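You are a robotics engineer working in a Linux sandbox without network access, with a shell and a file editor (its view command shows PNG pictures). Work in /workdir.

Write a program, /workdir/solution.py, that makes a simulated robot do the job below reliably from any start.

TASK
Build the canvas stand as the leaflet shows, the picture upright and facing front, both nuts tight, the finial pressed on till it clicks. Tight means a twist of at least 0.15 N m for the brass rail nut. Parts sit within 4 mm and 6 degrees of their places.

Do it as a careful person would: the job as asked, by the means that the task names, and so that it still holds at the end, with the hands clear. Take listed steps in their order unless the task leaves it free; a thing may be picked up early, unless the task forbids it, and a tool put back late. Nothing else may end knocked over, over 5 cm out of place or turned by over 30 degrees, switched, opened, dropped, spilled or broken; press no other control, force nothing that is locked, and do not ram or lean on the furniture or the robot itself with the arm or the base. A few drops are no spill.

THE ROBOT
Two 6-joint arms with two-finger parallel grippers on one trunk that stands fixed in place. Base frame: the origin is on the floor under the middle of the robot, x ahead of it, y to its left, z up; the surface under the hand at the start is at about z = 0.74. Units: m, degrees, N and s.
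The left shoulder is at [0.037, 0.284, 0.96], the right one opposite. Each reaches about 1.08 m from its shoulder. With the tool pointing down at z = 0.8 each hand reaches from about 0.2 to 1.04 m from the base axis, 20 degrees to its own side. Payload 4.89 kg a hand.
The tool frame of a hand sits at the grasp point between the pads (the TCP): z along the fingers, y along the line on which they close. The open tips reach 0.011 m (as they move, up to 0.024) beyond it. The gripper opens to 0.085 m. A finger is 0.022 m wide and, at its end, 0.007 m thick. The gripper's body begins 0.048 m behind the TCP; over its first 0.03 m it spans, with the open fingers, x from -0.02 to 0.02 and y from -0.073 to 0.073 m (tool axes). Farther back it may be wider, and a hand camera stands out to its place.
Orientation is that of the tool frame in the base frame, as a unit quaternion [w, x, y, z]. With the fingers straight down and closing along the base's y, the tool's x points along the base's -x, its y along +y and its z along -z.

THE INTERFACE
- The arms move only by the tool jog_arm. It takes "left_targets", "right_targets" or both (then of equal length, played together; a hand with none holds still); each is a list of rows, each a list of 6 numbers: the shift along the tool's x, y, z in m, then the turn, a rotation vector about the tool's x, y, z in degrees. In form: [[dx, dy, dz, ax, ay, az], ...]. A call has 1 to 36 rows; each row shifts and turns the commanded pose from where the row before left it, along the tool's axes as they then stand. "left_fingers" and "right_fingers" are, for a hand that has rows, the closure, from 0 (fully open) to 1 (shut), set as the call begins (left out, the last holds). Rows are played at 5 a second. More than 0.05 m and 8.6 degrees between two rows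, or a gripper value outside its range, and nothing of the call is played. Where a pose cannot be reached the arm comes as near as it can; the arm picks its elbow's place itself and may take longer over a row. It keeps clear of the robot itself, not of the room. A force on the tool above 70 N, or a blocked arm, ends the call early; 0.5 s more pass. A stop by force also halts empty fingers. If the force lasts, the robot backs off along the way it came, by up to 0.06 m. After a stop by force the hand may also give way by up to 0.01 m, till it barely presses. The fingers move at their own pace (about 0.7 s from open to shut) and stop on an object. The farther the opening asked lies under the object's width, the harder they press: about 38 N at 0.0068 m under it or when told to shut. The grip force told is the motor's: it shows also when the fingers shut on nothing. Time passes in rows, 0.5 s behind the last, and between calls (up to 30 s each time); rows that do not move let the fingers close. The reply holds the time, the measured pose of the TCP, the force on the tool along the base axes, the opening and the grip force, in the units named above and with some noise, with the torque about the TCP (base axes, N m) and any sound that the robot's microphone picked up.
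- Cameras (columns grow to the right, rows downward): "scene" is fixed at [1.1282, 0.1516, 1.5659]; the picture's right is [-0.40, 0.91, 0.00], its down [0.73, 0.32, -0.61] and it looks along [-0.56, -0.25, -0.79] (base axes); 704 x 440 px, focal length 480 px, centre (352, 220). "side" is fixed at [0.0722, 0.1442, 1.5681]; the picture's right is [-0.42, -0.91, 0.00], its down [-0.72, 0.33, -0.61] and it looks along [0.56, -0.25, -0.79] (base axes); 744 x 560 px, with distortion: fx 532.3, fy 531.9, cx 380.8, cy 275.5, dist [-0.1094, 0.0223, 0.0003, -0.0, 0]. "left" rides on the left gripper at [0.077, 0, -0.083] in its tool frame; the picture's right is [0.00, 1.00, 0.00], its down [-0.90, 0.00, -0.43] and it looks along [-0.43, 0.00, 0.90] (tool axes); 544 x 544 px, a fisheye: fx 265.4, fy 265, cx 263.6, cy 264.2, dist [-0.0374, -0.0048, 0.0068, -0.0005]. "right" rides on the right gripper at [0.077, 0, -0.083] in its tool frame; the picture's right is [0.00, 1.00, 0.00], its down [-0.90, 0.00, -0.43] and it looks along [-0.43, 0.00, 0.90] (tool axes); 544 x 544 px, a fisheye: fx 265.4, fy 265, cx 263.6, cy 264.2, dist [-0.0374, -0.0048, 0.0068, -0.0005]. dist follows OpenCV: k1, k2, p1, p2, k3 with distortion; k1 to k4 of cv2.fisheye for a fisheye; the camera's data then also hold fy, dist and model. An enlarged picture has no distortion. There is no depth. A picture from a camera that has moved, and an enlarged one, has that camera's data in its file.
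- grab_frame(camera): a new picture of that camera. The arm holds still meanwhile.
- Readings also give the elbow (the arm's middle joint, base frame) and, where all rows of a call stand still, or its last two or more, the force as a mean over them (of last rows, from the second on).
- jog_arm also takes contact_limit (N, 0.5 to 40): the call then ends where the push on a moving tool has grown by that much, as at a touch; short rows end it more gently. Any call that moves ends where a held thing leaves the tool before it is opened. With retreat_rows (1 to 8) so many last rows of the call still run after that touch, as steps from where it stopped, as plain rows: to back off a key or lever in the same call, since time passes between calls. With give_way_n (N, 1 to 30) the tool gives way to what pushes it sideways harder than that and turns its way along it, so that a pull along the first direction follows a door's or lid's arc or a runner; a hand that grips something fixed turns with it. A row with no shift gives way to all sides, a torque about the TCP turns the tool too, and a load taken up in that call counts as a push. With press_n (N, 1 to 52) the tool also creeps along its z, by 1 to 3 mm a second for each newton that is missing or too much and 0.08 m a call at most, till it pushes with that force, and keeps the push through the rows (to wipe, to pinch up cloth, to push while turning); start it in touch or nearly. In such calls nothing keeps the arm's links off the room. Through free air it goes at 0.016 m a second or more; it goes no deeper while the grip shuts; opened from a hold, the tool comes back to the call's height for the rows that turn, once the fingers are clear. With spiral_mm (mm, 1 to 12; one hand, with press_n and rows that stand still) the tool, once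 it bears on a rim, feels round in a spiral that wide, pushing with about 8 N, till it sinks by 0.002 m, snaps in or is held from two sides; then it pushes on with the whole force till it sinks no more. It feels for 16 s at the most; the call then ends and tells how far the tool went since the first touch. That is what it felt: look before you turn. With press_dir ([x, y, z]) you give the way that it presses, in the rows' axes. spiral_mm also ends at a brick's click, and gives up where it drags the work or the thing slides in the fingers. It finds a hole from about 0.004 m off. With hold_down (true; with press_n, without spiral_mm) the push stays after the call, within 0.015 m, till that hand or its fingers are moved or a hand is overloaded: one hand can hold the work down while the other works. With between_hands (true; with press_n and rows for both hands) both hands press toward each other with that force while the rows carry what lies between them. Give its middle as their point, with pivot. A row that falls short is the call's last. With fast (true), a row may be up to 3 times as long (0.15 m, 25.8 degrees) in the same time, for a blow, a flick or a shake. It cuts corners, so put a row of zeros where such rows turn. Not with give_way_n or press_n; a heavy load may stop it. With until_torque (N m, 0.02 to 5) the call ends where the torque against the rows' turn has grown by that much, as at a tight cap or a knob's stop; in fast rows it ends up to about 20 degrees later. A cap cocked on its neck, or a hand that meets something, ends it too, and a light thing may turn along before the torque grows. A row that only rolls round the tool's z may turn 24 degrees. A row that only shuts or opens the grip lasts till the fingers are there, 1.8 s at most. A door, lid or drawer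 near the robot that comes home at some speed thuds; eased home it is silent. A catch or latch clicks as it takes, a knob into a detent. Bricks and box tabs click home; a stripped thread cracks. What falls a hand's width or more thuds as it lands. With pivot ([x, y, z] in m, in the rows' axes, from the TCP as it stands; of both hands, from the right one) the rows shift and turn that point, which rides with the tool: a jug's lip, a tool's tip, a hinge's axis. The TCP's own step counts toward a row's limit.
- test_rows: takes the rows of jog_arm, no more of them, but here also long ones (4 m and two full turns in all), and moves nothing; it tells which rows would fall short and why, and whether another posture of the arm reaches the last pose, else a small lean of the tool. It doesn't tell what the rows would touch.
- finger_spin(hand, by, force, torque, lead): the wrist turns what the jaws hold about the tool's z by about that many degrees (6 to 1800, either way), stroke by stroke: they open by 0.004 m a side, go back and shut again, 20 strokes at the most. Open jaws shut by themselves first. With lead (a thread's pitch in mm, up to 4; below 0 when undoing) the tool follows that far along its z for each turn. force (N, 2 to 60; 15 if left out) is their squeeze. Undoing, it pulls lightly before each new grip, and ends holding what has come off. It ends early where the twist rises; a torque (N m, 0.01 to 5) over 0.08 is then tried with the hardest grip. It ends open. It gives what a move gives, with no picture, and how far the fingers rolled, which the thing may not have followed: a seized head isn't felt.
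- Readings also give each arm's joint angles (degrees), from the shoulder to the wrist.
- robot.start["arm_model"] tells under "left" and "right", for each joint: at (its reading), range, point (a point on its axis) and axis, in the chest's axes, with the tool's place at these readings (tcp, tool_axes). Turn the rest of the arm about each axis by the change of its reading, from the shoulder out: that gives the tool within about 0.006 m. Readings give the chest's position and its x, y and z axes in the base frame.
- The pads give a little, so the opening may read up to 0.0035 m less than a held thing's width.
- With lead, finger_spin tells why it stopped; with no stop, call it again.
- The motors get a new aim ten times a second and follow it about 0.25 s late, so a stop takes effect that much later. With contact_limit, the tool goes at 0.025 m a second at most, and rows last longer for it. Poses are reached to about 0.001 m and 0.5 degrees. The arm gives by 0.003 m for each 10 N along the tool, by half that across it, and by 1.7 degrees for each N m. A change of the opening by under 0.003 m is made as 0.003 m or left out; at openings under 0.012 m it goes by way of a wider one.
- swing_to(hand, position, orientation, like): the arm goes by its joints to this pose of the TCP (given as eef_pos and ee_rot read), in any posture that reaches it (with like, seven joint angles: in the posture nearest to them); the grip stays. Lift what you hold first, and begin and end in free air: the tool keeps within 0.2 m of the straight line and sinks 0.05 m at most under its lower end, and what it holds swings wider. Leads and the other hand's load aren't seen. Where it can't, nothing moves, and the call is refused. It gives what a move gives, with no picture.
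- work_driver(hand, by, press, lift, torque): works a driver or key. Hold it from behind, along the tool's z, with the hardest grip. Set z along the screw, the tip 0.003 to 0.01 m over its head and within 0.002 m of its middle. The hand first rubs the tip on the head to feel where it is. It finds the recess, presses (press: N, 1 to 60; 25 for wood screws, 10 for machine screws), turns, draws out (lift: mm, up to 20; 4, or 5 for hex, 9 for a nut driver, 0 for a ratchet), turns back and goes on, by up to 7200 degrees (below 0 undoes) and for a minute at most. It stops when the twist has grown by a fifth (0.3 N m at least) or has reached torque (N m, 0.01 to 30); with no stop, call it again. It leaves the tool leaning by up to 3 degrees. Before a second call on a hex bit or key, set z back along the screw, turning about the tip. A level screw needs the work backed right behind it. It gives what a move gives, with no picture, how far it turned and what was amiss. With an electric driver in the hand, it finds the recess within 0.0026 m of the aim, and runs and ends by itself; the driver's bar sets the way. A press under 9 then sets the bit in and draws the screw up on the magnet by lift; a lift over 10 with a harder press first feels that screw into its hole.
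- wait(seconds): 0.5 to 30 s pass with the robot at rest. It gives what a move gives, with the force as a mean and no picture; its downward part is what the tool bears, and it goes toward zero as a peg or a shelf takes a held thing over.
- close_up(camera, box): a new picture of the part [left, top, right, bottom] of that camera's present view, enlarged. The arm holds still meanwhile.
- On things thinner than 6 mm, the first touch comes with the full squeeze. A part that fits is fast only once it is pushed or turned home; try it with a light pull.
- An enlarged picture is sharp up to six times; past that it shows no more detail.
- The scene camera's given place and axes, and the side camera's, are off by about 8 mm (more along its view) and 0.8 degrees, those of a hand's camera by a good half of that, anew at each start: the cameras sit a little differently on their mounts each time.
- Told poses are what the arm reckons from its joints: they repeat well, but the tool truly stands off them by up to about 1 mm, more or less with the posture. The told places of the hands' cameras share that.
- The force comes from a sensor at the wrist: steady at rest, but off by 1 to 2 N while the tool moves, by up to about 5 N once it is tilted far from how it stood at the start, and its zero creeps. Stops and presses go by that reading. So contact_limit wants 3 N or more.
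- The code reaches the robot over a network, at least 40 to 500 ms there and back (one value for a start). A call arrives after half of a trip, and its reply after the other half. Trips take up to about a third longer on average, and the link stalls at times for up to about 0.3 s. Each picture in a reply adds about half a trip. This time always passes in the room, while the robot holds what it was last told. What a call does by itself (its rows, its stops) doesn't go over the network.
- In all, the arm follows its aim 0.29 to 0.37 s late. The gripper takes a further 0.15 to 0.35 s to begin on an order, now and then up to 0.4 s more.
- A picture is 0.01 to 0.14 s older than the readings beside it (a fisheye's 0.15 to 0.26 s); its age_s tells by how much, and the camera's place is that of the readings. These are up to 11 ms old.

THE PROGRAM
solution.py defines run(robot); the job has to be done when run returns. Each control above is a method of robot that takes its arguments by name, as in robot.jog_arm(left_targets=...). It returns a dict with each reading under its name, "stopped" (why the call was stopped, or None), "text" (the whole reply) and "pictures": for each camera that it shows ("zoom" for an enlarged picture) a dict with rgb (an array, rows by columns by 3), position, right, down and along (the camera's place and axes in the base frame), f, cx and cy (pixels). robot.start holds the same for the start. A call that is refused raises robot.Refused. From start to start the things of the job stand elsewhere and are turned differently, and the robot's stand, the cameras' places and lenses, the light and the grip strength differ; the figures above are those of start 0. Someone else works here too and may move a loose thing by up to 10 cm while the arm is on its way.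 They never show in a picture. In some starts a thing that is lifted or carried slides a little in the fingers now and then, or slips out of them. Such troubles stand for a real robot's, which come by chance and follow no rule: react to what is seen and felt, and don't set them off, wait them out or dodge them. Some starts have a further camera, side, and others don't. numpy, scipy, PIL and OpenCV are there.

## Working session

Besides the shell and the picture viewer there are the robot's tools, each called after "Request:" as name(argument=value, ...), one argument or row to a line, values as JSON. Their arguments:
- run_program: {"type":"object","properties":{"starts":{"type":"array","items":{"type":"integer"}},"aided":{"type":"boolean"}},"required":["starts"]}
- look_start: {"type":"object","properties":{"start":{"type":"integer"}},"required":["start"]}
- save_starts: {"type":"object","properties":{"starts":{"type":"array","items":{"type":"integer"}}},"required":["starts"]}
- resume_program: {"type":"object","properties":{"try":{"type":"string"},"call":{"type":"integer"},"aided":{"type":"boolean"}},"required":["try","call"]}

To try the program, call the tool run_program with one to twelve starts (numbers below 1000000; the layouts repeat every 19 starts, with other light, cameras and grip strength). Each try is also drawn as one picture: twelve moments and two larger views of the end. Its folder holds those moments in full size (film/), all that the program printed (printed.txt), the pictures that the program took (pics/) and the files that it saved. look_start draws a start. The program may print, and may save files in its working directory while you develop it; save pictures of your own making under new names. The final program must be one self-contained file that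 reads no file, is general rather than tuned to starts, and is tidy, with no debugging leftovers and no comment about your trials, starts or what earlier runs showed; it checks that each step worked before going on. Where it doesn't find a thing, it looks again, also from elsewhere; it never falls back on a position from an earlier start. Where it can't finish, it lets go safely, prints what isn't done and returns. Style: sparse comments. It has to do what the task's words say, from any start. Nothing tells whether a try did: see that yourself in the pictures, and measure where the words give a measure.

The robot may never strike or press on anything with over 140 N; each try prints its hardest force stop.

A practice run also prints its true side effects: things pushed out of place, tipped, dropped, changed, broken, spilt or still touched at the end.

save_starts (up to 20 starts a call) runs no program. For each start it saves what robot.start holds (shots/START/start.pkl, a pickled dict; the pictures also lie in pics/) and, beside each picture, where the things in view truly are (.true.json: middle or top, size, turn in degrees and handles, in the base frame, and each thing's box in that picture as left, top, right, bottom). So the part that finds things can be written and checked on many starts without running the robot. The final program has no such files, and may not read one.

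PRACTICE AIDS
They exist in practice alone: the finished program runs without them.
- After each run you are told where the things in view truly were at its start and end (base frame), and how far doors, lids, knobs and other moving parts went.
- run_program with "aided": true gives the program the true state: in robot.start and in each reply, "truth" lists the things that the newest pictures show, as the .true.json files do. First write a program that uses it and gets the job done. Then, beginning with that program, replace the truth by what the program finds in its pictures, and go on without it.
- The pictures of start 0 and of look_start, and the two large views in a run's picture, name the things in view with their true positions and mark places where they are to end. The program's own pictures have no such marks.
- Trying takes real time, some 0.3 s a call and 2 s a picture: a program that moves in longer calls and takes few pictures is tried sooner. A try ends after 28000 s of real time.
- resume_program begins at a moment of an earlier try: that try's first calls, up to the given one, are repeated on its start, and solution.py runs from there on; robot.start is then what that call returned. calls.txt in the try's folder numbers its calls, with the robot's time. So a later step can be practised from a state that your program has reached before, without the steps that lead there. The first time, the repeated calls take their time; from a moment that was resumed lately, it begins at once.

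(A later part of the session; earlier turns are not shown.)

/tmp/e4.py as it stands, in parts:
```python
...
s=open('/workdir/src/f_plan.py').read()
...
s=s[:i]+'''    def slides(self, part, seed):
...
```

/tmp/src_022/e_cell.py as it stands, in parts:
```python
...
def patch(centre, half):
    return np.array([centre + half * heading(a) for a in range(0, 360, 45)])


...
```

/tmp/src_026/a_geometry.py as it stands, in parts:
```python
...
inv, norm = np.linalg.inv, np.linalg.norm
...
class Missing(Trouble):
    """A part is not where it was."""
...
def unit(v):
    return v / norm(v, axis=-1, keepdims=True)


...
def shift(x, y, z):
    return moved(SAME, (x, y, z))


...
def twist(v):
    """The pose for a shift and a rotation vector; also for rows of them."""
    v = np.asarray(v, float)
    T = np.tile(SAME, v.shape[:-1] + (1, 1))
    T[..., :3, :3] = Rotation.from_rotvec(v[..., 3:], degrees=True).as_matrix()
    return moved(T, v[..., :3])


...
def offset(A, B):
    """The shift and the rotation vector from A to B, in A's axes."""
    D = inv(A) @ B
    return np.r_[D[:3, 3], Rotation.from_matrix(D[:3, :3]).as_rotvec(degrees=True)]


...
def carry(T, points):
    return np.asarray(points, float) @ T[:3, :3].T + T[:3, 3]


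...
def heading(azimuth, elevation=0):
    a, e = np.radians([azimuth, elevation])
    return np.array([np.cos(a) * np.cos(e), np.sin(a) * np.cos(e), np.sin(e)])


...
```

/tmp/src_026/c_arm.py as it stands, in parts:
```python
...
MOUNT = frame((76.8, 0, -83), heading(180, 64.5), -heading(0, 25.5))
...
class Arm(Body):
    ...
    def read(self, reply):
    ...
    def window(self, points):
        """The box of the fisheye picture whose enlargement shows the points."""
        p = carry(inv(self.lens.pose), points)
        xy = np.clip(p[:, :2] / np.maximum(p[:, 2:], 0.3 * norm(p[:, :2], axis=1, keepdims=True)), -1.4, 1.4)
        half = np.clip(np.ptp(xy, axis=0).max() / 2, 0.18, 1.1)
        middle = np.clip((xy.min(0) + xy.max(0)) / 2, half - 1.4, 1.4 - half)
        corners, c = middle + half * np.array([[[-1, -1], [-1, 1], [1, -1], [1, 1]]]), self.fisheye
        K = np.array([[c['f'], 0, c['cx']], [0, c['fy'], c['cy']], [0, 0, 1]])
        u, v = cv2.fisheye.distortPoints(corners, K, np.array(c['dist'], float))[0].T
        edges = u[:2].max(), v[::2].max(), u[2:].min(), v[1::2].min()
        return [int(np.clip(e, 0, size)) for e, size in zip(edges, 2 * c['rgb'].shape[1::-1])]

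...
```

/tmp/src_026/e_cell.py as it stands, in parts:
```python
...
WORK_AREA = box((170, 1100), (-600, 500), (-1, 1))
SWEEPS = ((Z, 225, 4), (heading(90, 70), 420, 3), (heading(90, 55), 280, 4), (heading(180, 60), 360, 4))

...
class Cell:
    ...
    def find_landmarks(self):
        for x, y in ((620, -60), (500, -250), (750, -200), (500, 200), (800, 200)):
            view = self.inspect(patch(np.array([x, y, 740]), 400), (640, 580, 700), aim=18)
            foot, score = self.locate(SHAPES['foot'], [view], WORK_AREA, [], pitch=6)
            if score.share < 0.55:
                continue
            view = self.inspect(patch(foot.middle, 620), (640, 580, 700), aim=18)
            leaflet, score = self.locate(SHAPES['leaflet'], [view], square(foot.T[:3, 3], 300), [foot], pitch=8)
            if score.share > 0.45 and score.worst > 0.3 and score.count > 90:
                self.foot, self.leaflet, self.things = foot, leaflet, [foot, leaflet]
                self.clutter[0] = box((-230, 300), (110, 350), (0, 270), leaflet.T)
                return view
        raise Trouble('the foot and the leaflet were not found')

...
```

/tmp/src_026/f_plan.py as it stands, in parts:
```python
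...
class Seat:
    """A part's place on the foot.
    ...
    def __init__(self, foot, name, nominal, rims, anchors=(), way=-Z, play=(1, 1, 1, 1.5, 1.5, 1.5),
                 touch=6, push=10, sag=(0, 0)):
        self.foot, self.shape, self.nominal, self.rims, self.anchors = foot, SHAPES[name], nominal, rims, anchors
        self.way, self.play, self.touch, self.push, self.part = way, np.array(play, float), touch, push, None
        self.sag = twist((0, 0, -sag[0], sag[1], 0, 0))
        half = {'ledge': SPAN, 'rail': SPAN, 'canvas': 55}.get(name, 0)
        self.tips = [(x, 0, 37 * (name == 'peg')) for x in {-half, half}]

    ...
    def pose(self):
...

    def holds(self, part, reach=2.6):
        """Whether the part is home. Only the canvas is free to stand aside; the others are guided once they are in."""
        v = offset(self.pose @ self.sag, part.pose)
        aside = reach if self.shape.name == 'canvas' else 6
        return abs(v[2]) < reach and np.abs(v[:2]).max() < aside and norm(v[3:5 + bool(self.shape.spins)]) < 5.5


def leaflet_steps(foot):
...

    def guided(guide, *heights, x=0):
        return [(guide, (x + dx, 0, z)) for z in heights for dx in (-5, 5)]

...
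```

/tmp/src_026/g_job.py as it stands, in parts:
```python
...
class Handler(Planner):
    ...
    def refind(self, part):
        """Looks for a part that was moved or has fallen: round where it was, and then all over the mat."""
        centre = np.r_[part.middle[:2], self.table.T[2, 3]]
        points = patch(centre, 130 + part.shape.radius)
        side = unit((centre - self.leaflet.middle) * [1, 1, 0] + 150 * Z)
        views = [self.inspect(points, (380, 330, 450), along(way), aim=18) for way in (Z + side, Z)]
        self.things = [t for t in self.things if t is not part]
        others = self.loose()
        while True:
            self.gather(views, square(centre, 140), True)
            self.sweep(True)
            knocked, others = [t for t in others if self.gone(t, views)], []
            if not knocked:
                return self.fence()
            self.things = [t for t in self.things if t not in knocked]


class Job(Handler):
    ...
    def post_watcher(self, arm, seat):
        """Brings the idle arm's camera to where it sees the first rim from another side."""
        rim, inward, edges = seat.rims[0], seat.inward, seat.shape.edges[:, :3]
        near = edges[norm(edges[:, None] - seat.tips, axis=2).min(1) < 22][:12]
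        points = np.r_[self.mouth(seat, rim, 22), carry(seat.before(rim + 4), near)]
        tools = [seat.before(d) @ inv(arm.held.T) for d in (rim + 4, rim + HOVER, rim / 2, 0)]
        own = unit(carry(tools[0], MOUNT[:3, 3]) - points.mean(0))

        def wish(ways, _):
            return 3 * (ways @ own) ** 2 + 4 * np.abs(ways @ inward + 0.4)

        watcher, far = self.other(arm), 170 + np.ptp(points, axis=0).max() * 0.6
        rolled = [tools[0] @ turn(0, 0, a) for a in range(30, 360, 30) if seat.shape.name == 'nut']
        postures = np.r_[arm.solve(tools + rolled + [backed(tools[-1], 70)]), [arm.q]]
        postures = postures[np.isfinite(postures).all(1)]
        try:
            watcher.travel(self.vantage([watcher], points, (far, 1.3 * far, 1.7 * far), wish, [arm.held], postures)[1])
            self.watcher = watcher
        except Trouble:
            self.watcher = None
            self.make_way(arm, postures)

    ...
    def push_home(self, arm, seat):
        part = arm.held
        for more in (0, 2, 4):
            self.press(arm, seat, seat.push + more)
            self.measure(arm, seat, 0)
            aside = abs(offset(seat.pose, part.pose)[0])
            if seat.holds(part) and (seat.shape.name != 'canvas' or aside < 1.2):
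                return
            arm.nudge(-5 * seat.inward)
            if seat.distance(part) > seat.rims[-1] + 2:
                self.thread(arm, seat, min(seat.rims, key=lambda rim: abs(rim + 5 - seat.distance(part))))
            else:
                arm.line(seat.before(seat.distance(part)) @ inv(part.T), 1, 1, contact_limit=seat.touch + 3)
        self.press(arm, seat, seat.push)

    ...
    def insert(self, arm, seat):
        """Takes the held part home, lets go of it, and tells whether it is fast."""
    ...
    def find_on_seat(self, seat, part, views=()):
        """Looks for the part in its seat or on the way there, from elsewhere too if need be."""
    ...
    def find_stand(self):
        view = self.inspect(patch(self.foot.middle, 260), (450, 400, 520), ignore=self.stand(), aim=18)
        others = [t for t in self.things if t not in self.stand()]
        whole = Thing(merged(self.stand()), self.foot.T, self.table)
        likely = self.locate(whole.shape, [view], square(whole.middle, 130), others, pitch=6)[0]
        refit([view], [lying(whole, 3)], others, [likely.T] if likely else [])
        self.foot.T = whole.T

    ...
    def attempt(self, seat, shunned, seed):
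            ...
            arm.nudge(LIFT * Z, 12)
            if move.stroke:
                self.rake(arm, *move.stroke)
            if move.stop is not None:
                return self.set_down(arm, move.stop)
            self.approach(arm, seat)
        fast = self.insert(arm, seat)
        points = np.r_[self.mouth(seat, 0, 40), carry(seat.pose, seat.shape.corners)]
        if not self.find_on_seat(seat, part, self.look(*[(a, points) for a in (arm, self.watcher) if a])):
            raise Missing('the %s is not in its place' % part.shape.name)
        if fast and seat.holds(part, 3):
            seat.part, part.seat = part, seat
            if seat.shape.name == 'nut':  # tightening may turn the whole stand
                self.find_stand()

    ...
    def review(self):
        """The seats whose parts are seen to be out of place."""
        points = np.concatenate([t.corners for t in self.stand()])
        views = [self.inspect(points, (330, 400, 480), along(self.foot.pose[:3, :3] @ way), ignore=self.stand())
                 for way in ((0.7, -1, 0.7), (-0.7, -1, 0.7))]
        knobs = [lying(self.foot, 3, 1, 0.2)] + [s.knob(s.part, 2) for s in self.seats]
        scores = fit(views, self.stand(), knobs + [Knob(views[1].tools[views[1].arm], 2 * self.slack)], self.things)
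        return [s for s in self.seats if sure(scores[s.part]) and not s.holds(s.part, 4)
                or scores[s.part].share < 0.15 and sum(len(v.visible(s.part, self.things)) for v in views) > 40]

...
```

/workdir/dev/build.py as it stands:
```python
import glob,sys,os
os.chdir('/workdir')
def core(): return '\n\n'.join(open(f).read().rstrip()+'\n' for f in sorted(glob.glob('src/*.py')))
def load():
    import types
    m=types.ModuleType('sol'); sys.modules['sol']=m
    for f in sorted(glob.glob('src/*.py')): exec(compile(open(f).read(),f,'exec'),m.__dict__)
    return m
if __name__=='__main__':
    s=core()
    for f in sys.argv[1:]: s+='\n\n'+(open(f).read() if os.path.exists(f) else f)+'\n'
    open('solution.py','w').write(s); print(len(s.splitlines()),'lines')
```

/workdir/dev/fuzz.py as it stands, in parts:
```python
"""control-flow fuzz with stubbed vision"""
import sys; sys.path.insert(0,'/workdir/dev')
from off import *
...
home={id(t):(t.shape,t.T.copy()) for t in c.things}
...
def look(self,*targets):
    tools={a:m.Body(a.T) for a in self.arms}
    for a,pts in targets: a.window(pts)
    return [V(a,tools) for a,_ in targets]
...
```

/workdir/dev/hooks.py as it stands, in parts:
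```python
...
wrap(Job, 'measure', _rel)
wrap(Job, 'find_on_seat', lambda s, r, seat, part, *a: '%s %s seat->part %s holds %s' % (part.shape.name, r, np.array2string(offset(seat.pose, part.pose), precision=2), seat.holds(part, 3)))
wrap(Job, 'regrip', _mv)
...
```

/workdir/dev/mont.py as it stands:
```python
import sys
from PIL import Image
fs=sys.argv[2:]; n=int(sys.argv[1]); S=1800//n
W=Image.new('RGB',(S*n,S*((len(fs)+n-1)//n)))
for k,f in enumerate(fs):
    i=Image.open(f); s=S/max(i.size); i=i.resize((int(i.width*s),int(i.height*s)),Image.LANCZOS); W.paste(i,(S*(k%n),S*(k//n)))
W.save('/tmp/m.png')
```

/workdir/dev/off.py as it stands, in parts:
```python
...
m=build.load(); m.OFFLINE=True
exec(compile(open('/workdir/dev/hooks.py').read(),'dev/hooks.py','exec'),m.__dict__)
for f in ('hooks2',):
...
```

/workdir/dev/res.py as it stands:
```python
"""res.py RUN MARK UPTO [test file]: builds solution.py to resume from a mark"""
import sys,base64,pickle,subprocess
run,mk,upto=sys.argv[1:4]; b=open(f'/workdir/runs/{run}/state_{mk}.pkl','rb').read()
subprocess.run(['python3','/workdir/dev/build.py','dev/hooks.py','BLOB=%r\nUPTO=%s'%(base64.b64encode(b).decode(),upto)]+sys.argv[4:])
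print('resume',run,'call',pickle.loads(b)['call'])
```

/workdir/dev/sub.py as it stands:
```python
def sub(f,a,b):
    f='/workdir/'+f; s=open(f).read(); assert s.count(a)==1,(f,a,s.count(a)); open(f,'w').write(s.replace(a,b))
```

View /tmp/m.png

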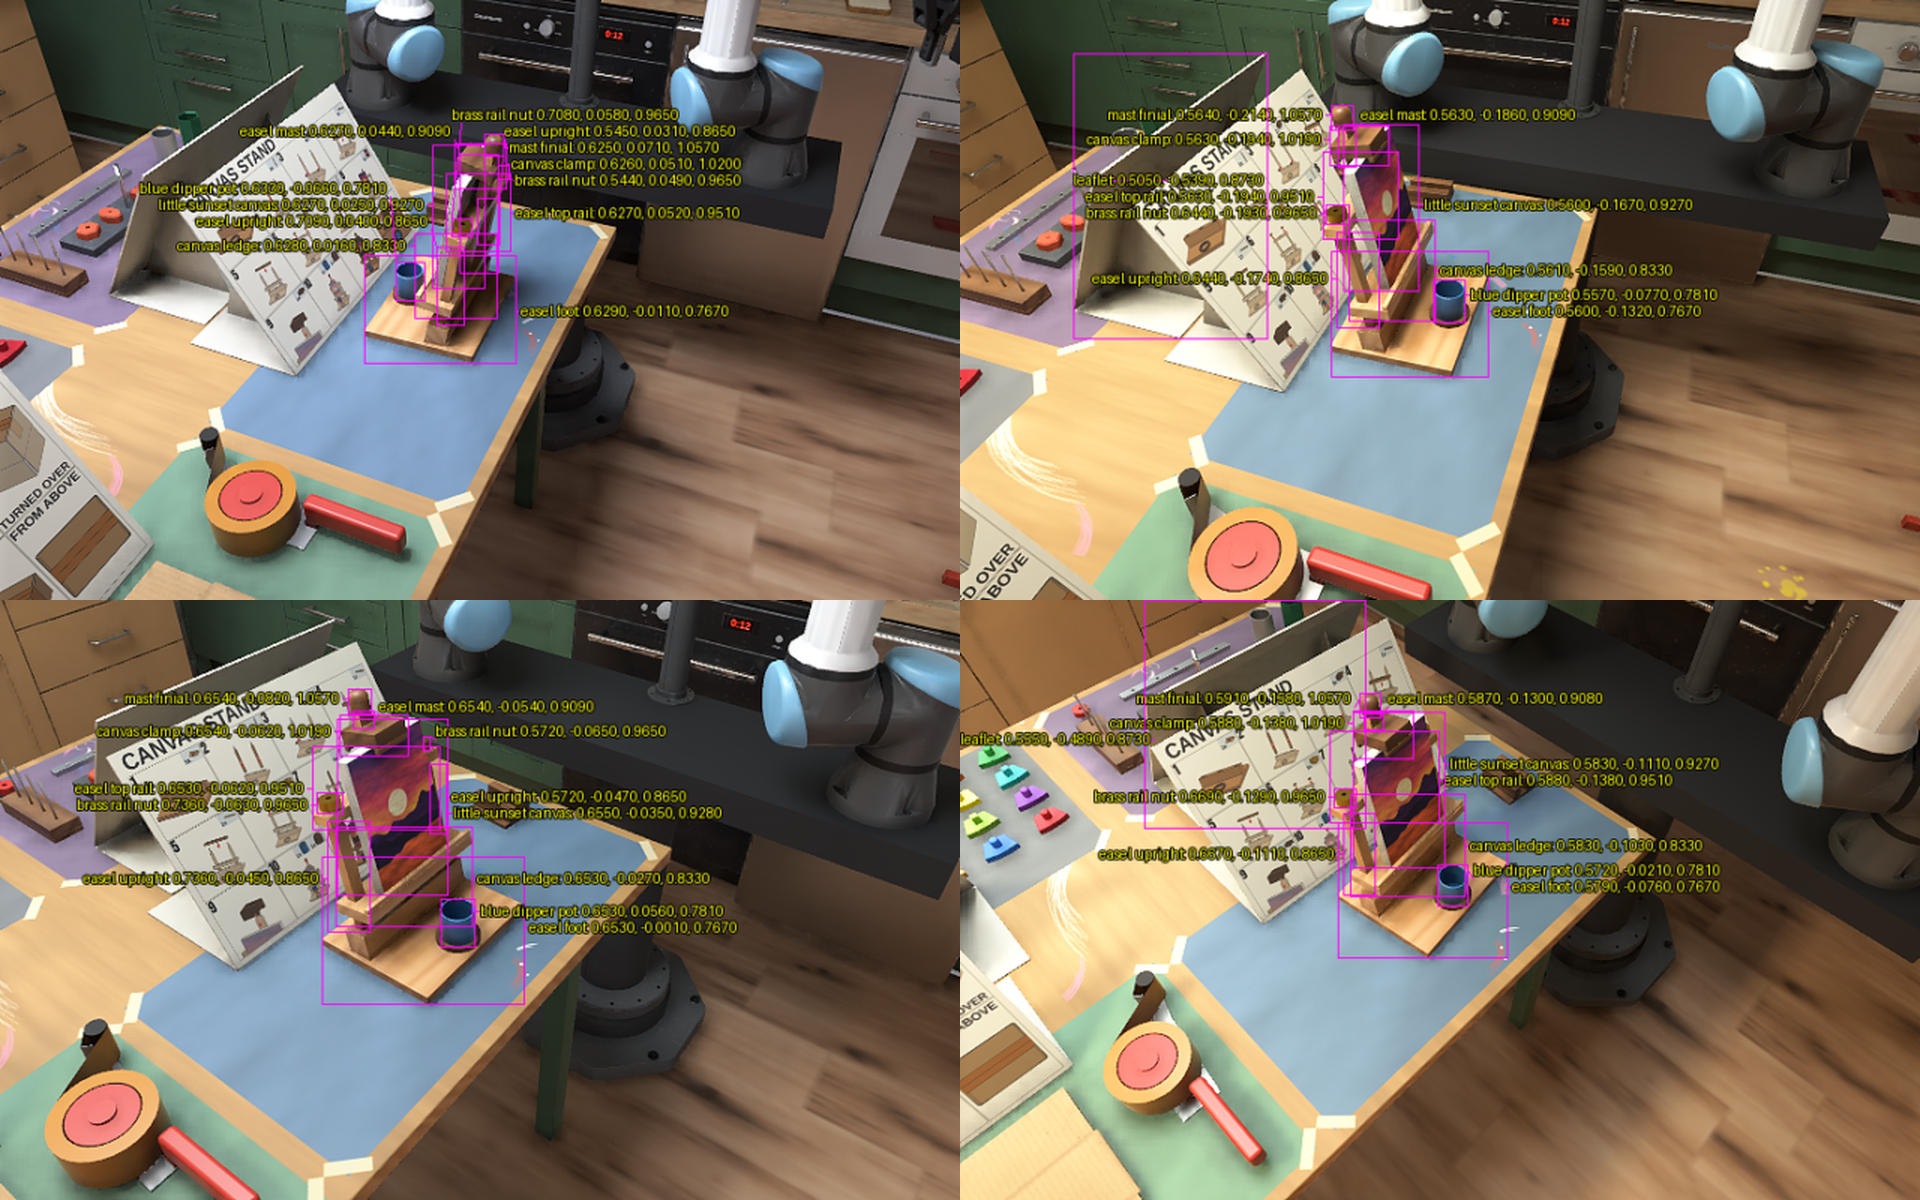

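```bash
cd /workdir; cat > /tmp/e1.py <<'E'
import sys; sys.path.insert(0,'/workdir/dev')
from sub import sub
sub('src/c_arm.py','''whose enlargement shows the points."""''','''whose enlargement shows the points, with a margin."""''')
sub('src/c_arm.py','half = np.clip(np.ptp(xy, axis=0).max() / 2, 0.18, 1.1)','half = np.clip(0.54 * np.ptp(xy, axis=0).max(), 0.18, 1.1)')
sub('src/e_cell.py','SWEEPS = ((Z, 225, 4), (heading(90, 70), 420, 3), (heading(90, 55), 280, 4), (heading(180, 60), 360, 4))',
    'SWEEPS = ((Z, 210, 4), (heading(90, 70), 390, 3), (heading(90, 55), 260, 4), (heading(180, 60), 335, 4))')
sub('src/e_cell.py','740]), 400)','740]), 370)')
sub('src/e_cell.py','patch(foot.middle, 620)','patch(foot.middle, 580)')
sub('src/g_job.py','points = patch(centre, 130 + part.shape.radius)','points = patch(centre, 120 + part.shape.radius)')
sub('src/g_job.py','patch(self.foot.middle, 260)','patch(self.foot.middle, 240)')
sub('src/f_plan.py','''    def holds(self, part, reach=2.6):
        """Whether the part is home. Only the canvas is free to stand aside; the others are guided once they are in."""
        v = offset(self.pose @ self.sag, part.pose)
        aside = reach if self.shape.name == 'canvas' else 6
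        return abs(v[2]) < reach and np.abs(v[:2]).max() < aside and norm(v[3:5 + bool(self.shape.spins)]) < 5.5
''','''    def holds(self, part, reach=2.6, aside=1.2):
        """Whether the part is home. A guided part cannot stand aside once it is in."""
        v = np.abs(offset(self.pose @ self.sag, part.pose))
        limits = (6, 6, reach) if self.guided else (aside, reach, reach)
        return (v[:3] < limits).all() and norm(v[3:5 + bool(self.shape.spins)]) < 5.5
''')
sub('src/f_plan.py','''        self.sag = twist((0, 0, -sag[0], sag[1], 0, 0))
''','''        self.sag, self.guided = twist((0, 0, -sag[0], sag[1], 0, 0)), name != 'canvas'
''')
sub('src/f_plan.py','''    def guided(guide, *heights, x=0):''','''    def led_by(guide, *heights, x=0):''')
import re
p='/workdir/src/f_plan.py'; s=open(p).read(); s=re.sub(r'(?<![.\w])guided\(','led_by(',s); open(p,'w').write(s)
sub('src/g_job.py','''            aside = abs(offset(seat.pose, part.pose)[0])
            if seat.holds(part) and (seat.shape.name != 'canvas' or aside < 1.2):
''','''            if seat.holds(part):
''')
sub('src/g_job.py','''        own = unit(carry(tools[0], MOUNT[:3, 3]) - points.mean(0))

        def wish(ways, _):
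            return 3 * (ways @ own) ** 2 + 4 * np.abs(ways @ inward + 0.4)
''','''        own = unit(carry(tools[0], MOUNT[:3, 3]) - points.mean(0))
        unguided = seat.pose[:3, 0] * (not seat.guided)

        def wish(ways, _):
            return 3 * (ways @ own) ** 2 + 4 * np.abs(ways @ inward + 0.4) + 4 * (ways @ unguided) ** 4
''')
sub('src/g_job.py','''        if not self.find_on_seat(seat, part, self.look(*[(a, points) for a in (arm, self.watcher) if a])):
            raise Missing('the %s is not in its place' % part.shape.name)
        if fast and seat.holds(part, 3):
''','''        near = self.look(*[(a, points) for a in (arm, self.watcher) if a and seat.guided])
        if not self.find_on_seat(seat, part, near):
            raise Missing('the %s is not in its place' % part.shape.name)
        if fast and seat.holds(part, 3, 2 + engaged):
''')
sub('src/g_job.py','not s.holds(s.part, 4)','not s.holds(s.part, 4, 4)')
sub('dev/hooks.py','seat.holds(part, 3))','seat.holds(part, 3, 2))')
E
python3 /tmp/e1.py | tail; grep -n "led_by\|guided" src/*.py | cut -c1-170; awk 'length>120' src/*.py; cat dev/fuzz.py | head -70
```

```text
src/f_plan.py:27:        self.sag, self.guided = twist((0, 0, -sag[0], sag[1], 0, 0)), name != 'canvas'
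src/f_plan.py:67:        """Whether the part is home. A guided part cannot stand aside once it is in."""
src/f_plan.py:69:        limits = (6, 6, reach) if self.guided else (aside, reach, reach)
src/f_plan.py:78:    def led_by(guide, *heights, x=0):
src/f_plan.py:82:        return [anchor for u, x in zip(uprights, sides) for anchor in led_by(u, 0, height, x=x)]
src/f_plan.py:86:    pegs = [Seat(foot, 'peg', u.nominal @ frame((0, -25, PEG_LEVEL), Y, Z), [19], led_by(u, 18, 32), way=Z,
src/f_plan.py:90:    nuts = [Seat(foot, 'nut', level(x, 0, RAIL_LEVEL + 14), [11], led_by(u, -50, 11),
src/f_plan.py:93:                led_by(None, MORTISE) + led_by(rail, RAIL_LEVEL + 7), play=standing, push=15)
src/f_plan.py:94:    canvas = Seat(foot, 'canvas', level(0, -22.8, LEDGE_LEVEL + 16), [8], led_by(ledge, 0) + led_by(rail, 116),
src/f_plan.py:96:    clamp = Seat(foot, 'clamp', level(0, 0, CLAMP_LEVEL), [42, 32], led_by(mast, 0, 32),
src/f_plan.py:99:    finial = Seat(foot, 'finial', level(0, 0, MAST_LEVEL), [10], led_by(mast, -50, 10),
src/g_job.py:185:        unguided = seat.pose[:3, 0] * (not seat.guided)
src/g_job.py:188:            return 3 * (ways @ own) ** 2 + 4 * np.abs(ways @ inward + 0.4) + 4 * (ways @ unguided) ** 4
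src/g_job.py:400:        near = self.look(*[(a, points) for a in (arm, self.watcher) if a and seat.guided])
"""control-flow fuzz with stubbed vision"""
import sys; sys.path.insert(0,'/workdir/dev')
from off import *
import random, traceback, faulthandler; faulthandler.dump_traceback_later(int(os.environ.get("DUMP",9999)),exit=True)
k,seed,p=int(sys.argv[1]),int(sys.argv[2]),float(sys.argv[3]); rnd=random.Random(seed)
LF=open('/tmp/fuzz%d.log'%seed,'w'); m.log=lambda *a:print(*a,file=LF,flush=True)
class R(Mock):
    class Refused(Exception): pass
    def jog_arm(s,**kw):
        c=s.cell; s.r['stopped']=None; s.r['text']=''
        for a in c.arms:
            if a.name+'_targets' not in kw: continue
            rows=kw[a.name+'_targets']
            if 'contact_limit' in kw:
                if a.held and getattr(c,'cur',None):
                    seat=c.cur; T=a.T; n=0
                    for r in rows:
                        T2=T@m.twist(np.array(r)*np.repeat([1000,1],3)); P=(T2@a.held.T)[:3,3]
                        near=m.norm(P-seat.pose[:3,3])<20
                        if near and (seat.pose[:3,3]-P)@seat.inward<-0.5 or (m.carry(T2@a.held.T,a.held.shape.corners)[:,2].min()<739): 
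                            s.r['stopped']='touch'
                            if seat.shape.name=='finial' and near and rnd.random()>3*p: s.r['text']='heard: snap'
                            break
                        T=T2; n+=1
                    rows=rows[:n] or [[0]*6]
                if rnd.random()<p: rows=rows[:max(1,len(rows)//2)]; s.r['stopped']='touch'
            kw[a.name+'_targets']=rows
        Mock.jog_arm(s,**kw)
        for a in c.arms:
            if a.name+'_fingers' in kw:
                w=85.5*(1-kw[a.name+'_fingers']); closing=w<a.width-3
                grip=closing and sys._getframe().f_back and any(f.name=='grasp' for f in traceback.extract_stack()) and abs(a.width-w-15)<1.5 and rnd.random()>p
                s.r[a.name+'_gripper_width']=(w+7*grip)/1000; s.r[a.name+'_grasp_force']=30.*grip
            elif a.held and rnd.random()<p/5: s.r[a.name+'_gripper_width']=0.0
        return s.r
    def wait(s,**k): return s.r
    def finger_spin(s,hand,**k):
        s.r['stopped']='the twist at the wrist rose to the torque asked for' if rnd.random()<.35 else None; return s.r
r=R(k); c=m.Job(r); r.cell=c; from_truth(c,k)
if not any(t.shape.name=='block' for t in c.things):
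    cv=[t for t in c.things if t.shape.name=='canvas'][0]; c.things.append(m.Thing(m.SHAPES['block'],cv.T@m.shift(0,0,-8),c.table))
c.mat=m.box((-338,338),(-157,157),(-1,1),m.shift(c.foot.T[0,3],c.foot.T[1,3]+42,0)@m.turn(0,0,180))
c.clutter[0]=m.box((-230,300),(110,350),(0,270),c.things[1].T); c.fence(); c.slack=np.array([.5,.5,.5,.06,.06,.06])
home={id(t):(t.shape,t.T.copy()) for t in c.things}
class V:
    id=0
    def __init__(s,arm,tools): s.arm,s.tools,s.told=arm,tools,arm.T; s.camera=arm.lens.pose
    def visible(s,t,a): return [0]*rnd.choice([0,30,60])
    def prepare(s,k): pass
    def project(s,p): return np.array(p)
    def inside(s,p): return np.array([rnd.random()>.2])
def look(self,*targets):
    tools={a:m.Body(a.T) for a in self.arms}
    for a,pts in targets: a.window(pts)
    return [V(a,tools) for a,_ in targets]
m.Cell.look=look
def sc(): return m.Score(np.float64(.3),np.float64(.1),np.int64(10)) if rnd.random()<p else m.Score(np.float64(.8),np.float64(.8),np.int64(90))
def fit(views,things,knobs,around,*a):
    for kn in knobs: kn.value()
    return {t:sc() for t in things}
def refit(views,knobs,around,starts=()):
    kn=knobs[0]; s=sc()
    if m.sure(s) and kn.body.parent is c.foot and rnd.random()>p: kn.body.T=kn.start
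    return s
m.fit,m.refit=fit,refit; m.spot=lambda views,knob,span=3:knob.body.T; m.picture=lambda v,cv:(rnd.random()<.6,rnd.random()<.5 or True)
def locate(self,shape,views,area,known,tumbled=False,pitch=4):
    if shape.name in('foot','stand'): return m.Thing(shape,self.foot.T,self.table),sc()
    for sh,T in home.values():
        if sh is shape and not any(t.shape is shape and m.norm(t.middle-m.carry(self.table.T@T,shape.middle))<10 for t in known): return m.Thing(shape,T,self.table),sc()
    return None,m.Score(0,0,0)
```

```bash
cd /workdir; cat > dev/t_aside.py <<'E'
_ins = Job.insert; _done = []
def _insert(self, arm, seat):
    if seat.shape.name != 'canvas' or _done: return _ins(self, arm, seat)
    _done.append(1); N = seat.nominal; P = Seat.pose
    Seat.pose = property(lambda s: P.fget(s) @ shift(3.2 * (s is seat), 0, 0))
    try: return _ins(self, arm, seat)
    finally: Seat.pose = P
Job.insert = _insert
E
for a in "3 1 0.05" "10 2 0.1"; do timeout 250 python3 dev/fuzz.py $a 2>&1 | tail -3; done; python3 dev/res.py 027_start1013 9 11 dev/t_aside.py | tail -2
```

```text
  done pot 3s
  done finial 2s
   [729 c320] The canvas stand is built.
  done pot 2s
  done finial 3s
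   [1235 c488] The canvas stand is built.
2348 lines
resume 027_start1013 call 411
```

Request:
resume_program(
  try="027_start1013",
  call=411,
)

```text
start 1013: the program ran to its end; ended at 1351 s after 110 calls; force stops 0; side effects: none; picture: runs/028_start1013/film.png
truly, at the start (base frame, m): easel foot middle [0.65, -0.02, 0.767], turned -180.0 degrees; easel upright middle [0.811, 0.035, 0.747], turned 178.0 degrees; ledge peg middle [0.698, 0.112, 0.758], turned 142.0 degrees; easel upright middle [0.856, 0.043, 0.747], turned -177.0 degrees; ledge peg middle [0.74, 0.117, 0.758], turned -157.0 degrees; canvas ledge middle [0.453, -0.023, 0.751], turned -94.0 degrees; easel top rail middle [0.964, 0.017, 0.747], turned -96.0 degrees; easel mast middle [0.905, -0.023, 0.746], turned -179.0 degrees; little sunset canvas middle [0.359, -0.14, 0.838], turned 77.0 degrees; canvas clamp middle [0.353, 0.009, 0.752], turned -174.0 degrees; blue dipper pot middle [0.351, 0.112, 0.765], turned 38.0 degrees; brass rail nut middle [0.652, 0.147, 0.747], turned 17.0 degrees; brass rail nut middle [0.562, 0.138, 0.747], turned 111.0 degrees; mast finial middle [0.478, 0.145, 0.752], turned 111.0 degrees; leaflet middle [0.65, -0.241, 0.873], turned -180.0 degrees; leaflet middle [0.605, -0.439, 0.873], turned 0.0 degrees
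truly, at the end (base frame, m): easel foot middle [0.65, -0.022, 0.767], turned -180.0 degrees; easel upright middle [0.732, -0.067, 0.865], turned 179.0 degrees; ledge peg middle [0.568, -0.051, 0.814], turned 178.0 degrees; easel upright middle [0.568, -0.068, 0.865], turned 180.0 degrees; ledge peg middle [0.732, -0.05, 0.814], turned 156.0 degrees; canvas ledge middle [0.65, -0.049, 0.833], turned -180.0 degrees; easel top rail middle [0.65, -0.084, 0.951], turned 0.0 degrees; easel mast middle [0.65, -0.076, 0.909], turned -180.0 degrees; little sunset canvas middle [0.65, -0.057, 0.927], turned -180.0 degrees; canvas clamp middle [0.65, -0.083, 1.02], turned 179.0 degrees; blue dipper pot middle [0.351, 0.112, 0.765], turned 38.0 degrees; brass rail nut middle [0.732, -0.085, 0.965], turned 167.0 degrees; brass rail nut middle [0.568, -0.086, 0.965], turned -124.0 degrees; mast finial middle [0.478, 0.145, 0.752], turned 111.0 degrees
truly, parts that move: brown carton right bottom flap turns from 90 (shut) to 0 (open) degrees: -0 at the start, -0 to -0 on the way, -0 at the end
[1339 c519] Stopped: dev stop. Not fitted: pot, finial.
1350.7 calls 521 cpu 19 wall 1918
```

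```bash
cd /workdir; grep "measure\|find_on_seat\|plan \|regrip\|view \|refit" runs/028_start1013/log.txt | cut -c1-200 | head -50; ls runs/028_start1013 | grep "^f0" | tr '\n' ' '
```

```text
1170.7 c413 view 0 right f 772.6 eye [ 550.4 -139.2 1067.4] faint 2.8 cam-tcp [-0.1 -1.   0.4]
1170.7 c413 refit 0 views [0] canvas(0.91 0.91 116) by [-1.1 -0.  -0.3  0.1  0.1 -0.2] 0.0s
1170.7 c413 plan canvas left cost 1.5 w 16 at [ 46.    0.  181.4] z [-0.  0. -1.] cam [-0.2 -1.  -0. ] skew 0 stop False 0.1s
1182.9 c417 view 1 left f 572.2 eye [ 349.9 -170.2 1084.1] faint 2.9 cam-tcp [ 0.9 -0.6 -0.4]
1182.9 c417 refit 1 views [1] canvas(0.86 0.90 62) by [ 2.  -0.7  0.5  0.   0.  -0.1] 0.0s
1185.8 c419 view 2 left f 439.0 eye [ 351.4 -171.3 1042.9] faint 3.0 cam-tcp [ 0.3  0.1 -0.1]
1185.8 c419 refit 2 views [2] canvas(0.85 0.85 61) by [-0.4 -0.2  0.1  0.  -0.   0.2] 0.0s
1207.8 c427 view 3 left f 349.5 eye [ 679.1  -78.  1135.2] faint 2.9 cam-tcp [-0.5  1.   0. ]
1207.8 c428 view 4 right f 853.0 eye [ 585.1 -399.2 1107.5] faint 3.5 cam-tcp [ 1.3  0.9 -0.6]
1207.8 c428 refit 4 views [3, 4] canvas(0.82 0.77 70) by [ 0.  -0.  -0.   0.1 -0.  -0. ] 0.0s
1207.8 c428 measure True seat->part [  1.16 -20.19  29.39  -0.28   0.07   0.07] slid [-0.2 -0.   0.3 -0.6  0.1  0.1] foot [649.8 -22.6  -0.9] 0.4s
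1210.3 c430 view 5 left f 344.5 eye [ 680.9  -94.5 1123.1] faint 2.9 cam-tcp [ 0.2 -0.  -0.3]
1210.3 c431 view 6 right f 1226.0 eye [ 585.1 -399.2 1107.5] faint 3.5 cam-tcp [0. 0. 0.]
1210.3 c431 refit 7 views [5, 6] canvas(0.83 0.72 68) by [ 0.   0.  -0.   0.  -0.1 -0. ] 0.0s
1210.3 c431 measure True seat->part [ 0.24  0.84 19.46  0.43 -0.26  0.31] slid [-0.5 -0.   0.1 -0.1  0.4  0.2] foot [649.8 -22.4   0.1] 0.4s
1212.4 c433 view 7 left f 346.2 eye [ 676.6  -93.6 1115.9] faint 3.0 cam-tcp [ 0.1  0.1 -0.1]
1212.4 c434 view 8 right f 1214.9 eye [ 585.1 -399.2 1107.5] faint 3.4 cam-tcp [0. 0. 0.]
1212.4 c434 refit 10 views [7, 8] canvas(0.84 0.78 71) by [ 0.  -0.  -0.   0.1 -0.  -0. ] 0.0s
1212.4 c434 measure True seat->part [-0.37  0.39 12.4   0.16  0.52  0.45] slid [-0.6 -0.   0.3 -0.2  0.5  0.1] foot [649.5 -22.3  -0.4] 0.4s
1218.3 c438 view 9 left f 344.5 eye [ 678.2  -92.1 1101.4] faint 3.0 cam-tcp [-0.2  0.4  0.2]
1218.3 c439 view 10 right f 1237.4 eye [ 585.1 -399.2 1107.5] faint 3.3 cam-tcp [-0. -0. -0.]
1218.3 c439 refit 13 views [9, 10] canvas(0.80 0.70 63) by [-0.  -0.   0.   0.1  0.   0. ] 0.0s
1218.3 c439 measure True seat->part [ 0.18 -1.02 -0.9  -0.49 -0.03 -0.55] slid [-0.4  0.   0.4 -0.4  0.3  0.1] foot [649.6 -22.4  -0.9] 0.4s
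1227.6 c443 view 11 left f 617.6 eye [ 689.8  182.7 1037.2] faint 2.4 cam-tcp [-0.9 -0.3  0.7]
1227.6 c443 refit 15 views [11] canvas(0.84 0.43 49) by [ 0.3  3.2 -0.4 -0.3  0.  -2.8] 0.2s
1227.6 c443 find_on_seat canvas True seat->part [ 3.42  0.86 -2.22 -0.74  0.02 -0.78] holds False 0.9s
1227.6 c443 regrip canvas left cost 1.6 w 16 at [ 46.    0.  181.4] z [-0.   0.2 -1. ] cam [ 1. -0. -0.] skew 0 stop False 0.1s
1233.2 c446 view 12 left f 576.8 eye [ 679.2 -110.3 1168.2] faint 3.0 cam-tcp [ 0.8 -0.2 -0.6]
1233.2 c446 refit 17 views [12] canvas(0.83 0.00 60) by [ 0.7 -0.   3.   0.6 -1.1  0.3] 0.1s
1236.0 c448 view 13 left f 441.2 eye [ 683.   -97.8 1131.5] faint 2.9 cam-tcp [ 0.5  0.  -0.1]
1236.0 c448 refit 18 views [13] canvas(0.89 0.01 64) by [ 0.2  0.1 -2.6  0.1  0.5 -0. ] 0.1s
1242.0 c452 view 14 left f 347.5 eye [ 680.8  -92.8 1099.5] faint 2.9 cam-tcp [-0.6  0.2  0.1]
1242.0 c453 view 15 right f 1233.1 eye [ 585.1 -399.2 1107.5] faint 3.3 cam-tcp [ 0.  -0.1  0.1]
1242.0 c453 refit 20 views [14, 15] canvas(0.81 0.70 66) by [-0.2 -0.  -0.   0.2  0.3  0. ] 0.0s
1242.0 c453 measure True seat->part [ 3.27 -0.93 -0.76 -0.64  0.3   0.4 ] slid [ 0.4  0.1  0.6 -0.5 -0.9 -0. ] foot [649.5 -22.5  -0.9] 0.3s
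1247.5 c457 view 16 left f 344.5 eye [ 685.1  -90.9 1100.1] faint 2.9 cam-tcp [ 0.4 -0.4 -0.1]
1247.5 c458 view 17 right f 1238.8 eye [ 585.1 -399.2 1107.5] faint 3.3 cam-tcp [ 0.   0.  -0.1]
1247.5 c458 refit 23 views [16, 17] canvas(0.85 0.79 70) by [-0. -0.  0.  0.  0.  0.] 0.0s
1247.5 c458 measure True seat->part [-1.72 -0.33 -1.   -0.08  0.36 -0.39] slid [ 0.4  0.1  0.5 -0.7 -0.9 -0. ] foot [649.8 -22.3  -0.3] 0.4s
1252.3 c462 view 18 left f 342.7 eye [ 683.9  -91.  1099.8] faint 3.0 cam-tcp [0.  0.2 0. ]
1252.3 c463 view 19 right f 1233.1 eye [ 585.1 -399.2 1107.5] faint 3.3 cam-tcp [-0.   0.1  0.1]
1252.3 c463 refit 26 views [18, 19] canvas(0.81 0.79 68) by [-0.  0.  0.  0.  0. -0.] 0.0s
1252.3 c463 measure True seat->part [ 0.3   0.3  -1.35  0.23  0.19 -0.37] slid [ 0.5  0.1  0.4 -0.7 -1.  -0. ] foot [649.7 -22.5  -0.3] 0.4s
1262.1 c467 view 20 left f 620.5 eye [ 690.3  182.1 1040. ] faint 2.5 cam-tcp [-1.  -0.3  0.6]
1262.1 c467 refit 28 views [20] canvas(0.84 0.00 48) by [ 1.   2.4 -0.5  0.1 -0.   0.9] 0.2s
1262.1 c467 find_on_seat canvas True seat->part [ 0.69  3.14 -2.07  0.34  0.22  0.74] holds False 1.8s
1262.1 c467 regrip canvas left cost 1.6 w 16 at [ 46.    0.  181.4] z [-0.   0.2 -1. ] cam [ 1.  0. -0.] skew 0 stop False 0.1s
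1267.7 c470 view 21 left f 575.0 eye [ 681.  -105.5 1169.5] faint 2.9 cam-tcp [ 0.7  0.5 -0.5]
1267.7 c470 refit 30 views [21] canvas(0.88 0.00 63) by [ 0.3 -0.2  1.2  0.3 -0.6 -0.6] 0.1s
1270.7 c472 view 22 left f 440.1 eye [ 684.   -96.9 1129.7] faint 2.9 cam-tcp [ 0.3 -0.  -0.2]
f000_000.jpg f001_001.jpg f002_002.jpg f003_003.jpg f003_004.jpg f005_003.jpg f005_004.jpg f006_005.jpg f006_006.jpg f008_005.jpg f008_006.jpg f009_007.jpg f009_008.jpg f011_007.jpg f011_008.jpg f012_009.jpg f012_010.jpg f014_009.jpg f014_010.jpg f015_011.jpg f016_011.jpg f017_012.jpg f018_013.jpg f019_014.jpg f019_015.jpg f021_014.jpg f021_015.jpg f022_016.jpg f022_017.jpg f024_016.jpg f024_017.jpg f025_018.jpg f025_019.jpg f027_018.jpg f027_019.jpg f028_020.jpg f029_020.jpg f030_021.jpg f031_022.jpg f032_023.jpg f032_024.jpg f034_023.jpg f034_024.jpg f035_025.jpg f035_026.jpg f037_025.jpg f037_026.jpg f038_027.jpg f039_027.jpg f040_028.jpg f041_029.jpg f042_030.jpg f042_031.jpg f043_030.jpg f043_031.jpg f044_032.jpg f044_033.jpg f045_032.jpg f045_033.jpg f046_034.jpg f046_035.jpg f047_034.jpg f047_035.jpg f048_036.jpg f048_037.jpg f049_036.jpg f049_037.jpg f050_038.jpg f050_039.jpg f051_038.jpg f051_039.jpg f053_040.jpg f053_041.jpg 
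```

```bash
cd /workdir/runs/028_start1013; grep "measure\|find_on_seat\|regrip" log.txt | cut -c1-200 | tail -14; python3 /workdir/dev/mont.py 3 f001_001.jpg f014_009.jpg f014_010.jpg f016_011.jpg f029_020.jpg f031_022.jpg | tail -3
```

```text
1242.0 c453 measure True seat->part [ 3.27 -0.93 -0.76 -0.64  0.3   0.4 ] slid [ 0.4  0.1  0.6 -0.5 -0.9 -0. ] foot [649.5 -22.5  -0.9] 0.3s
1247.5 c458 measure True seat->part [-1.72 -0.33 -1.   -0.08  0.36 -0.39] slid [ 0.4  0.1  0.5 -0.7 -0.9 -0. ] foot [649.8 -22.3  -0.3] 0.4s
1252.3 c463 measure True seat->part [ 0.3   0.3  -1.35  0.23  0.19 -0.37] slid [ 0.5  0.1  0.4 -0.7 -1.  -0. ] foot [649.7 -22.5  -0.3] 0.4s
1262.1 c467 find_on_seat canvas True seat->part [ 0.69  3.14 -2.07  0.34  0.22  0.74] holds False 1.8s
1262.1 c467 regrip canvas left cost 1.6 w 16 at [ 46.    0.  181.4] z [-0.   0.2 -1. ] cam [ 1.  0. -0.] skew 0 stop False 0.1s
1276.7 c477 measure True seat->part [ 1.21  1.62 -0.84  0.3  -0.05  0.32] slid [ 0.2  0.1 -0.2 -0.3 -0.3  0.2] foot [649.7 -22.6  -0.6] 0.4s
1281.4 c482 measure True seat->part [ 0.19 -0.66 -1.02 -0.34  0.08  0.43] slid [ 0.3  0.1 -0.3 -0.5 -0.4  0.1] foot [649.7 -22.3  -0.4] 0.4s
1290.2 c486 find_on_seat canvas True seat->part [ 0.36  2.66 -2.18 -0.62  0.17  0.21] holds True 0.9s
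1318.2 c499 measure True seat->part [-0.58  1.85 65.09 -0.23 -0.39  0.22] slid [ 0.4  0.3  0.5  0.2 -0.2 -0.2] foot [649.4 -21.2  -0.3] 0.4s
1320.3 c502 measure True seat->part [-1.13 -0.08 54.44  0.28  0.09  0.01] slid [ 0.3  0.3  0.6  0.4 -0.2 -0.3] foot [649.7 -20.2  -0.5] 0.3s
1322.4 c505 measure True seat->part [ 0.42 -0.23 47.37  0.39 -0.01  0.25] slid [ 0.2  0.3  1.   0.2 -0.6 -0.2] foot [649.9 -19.8  -1.3] 0.3s
1327.7 c510 measure True seat->part [ 0.    0.21 34.67 -0.56 -0.02 -0.18] slid [ 0.2  0.3  0.7  0.2 -0.3 -0.2] foot [649.9 -19.9  -0.7] 0.3s
1335.6 c515 measure True seat->part [ 0.01 -0.14 -1.59  0.14  0.3  -0.76] slid [ 0.2  0.3  1.   0.1 -0.7 -0.1] foot [649.5 -21.4  -0. ] 0.3s
1339.5 c519 find_on_seat clamp True seat->part [ 0.27 -0.58 -1.89 -0.68  0.17 -0.79] holds True 0.2s
```

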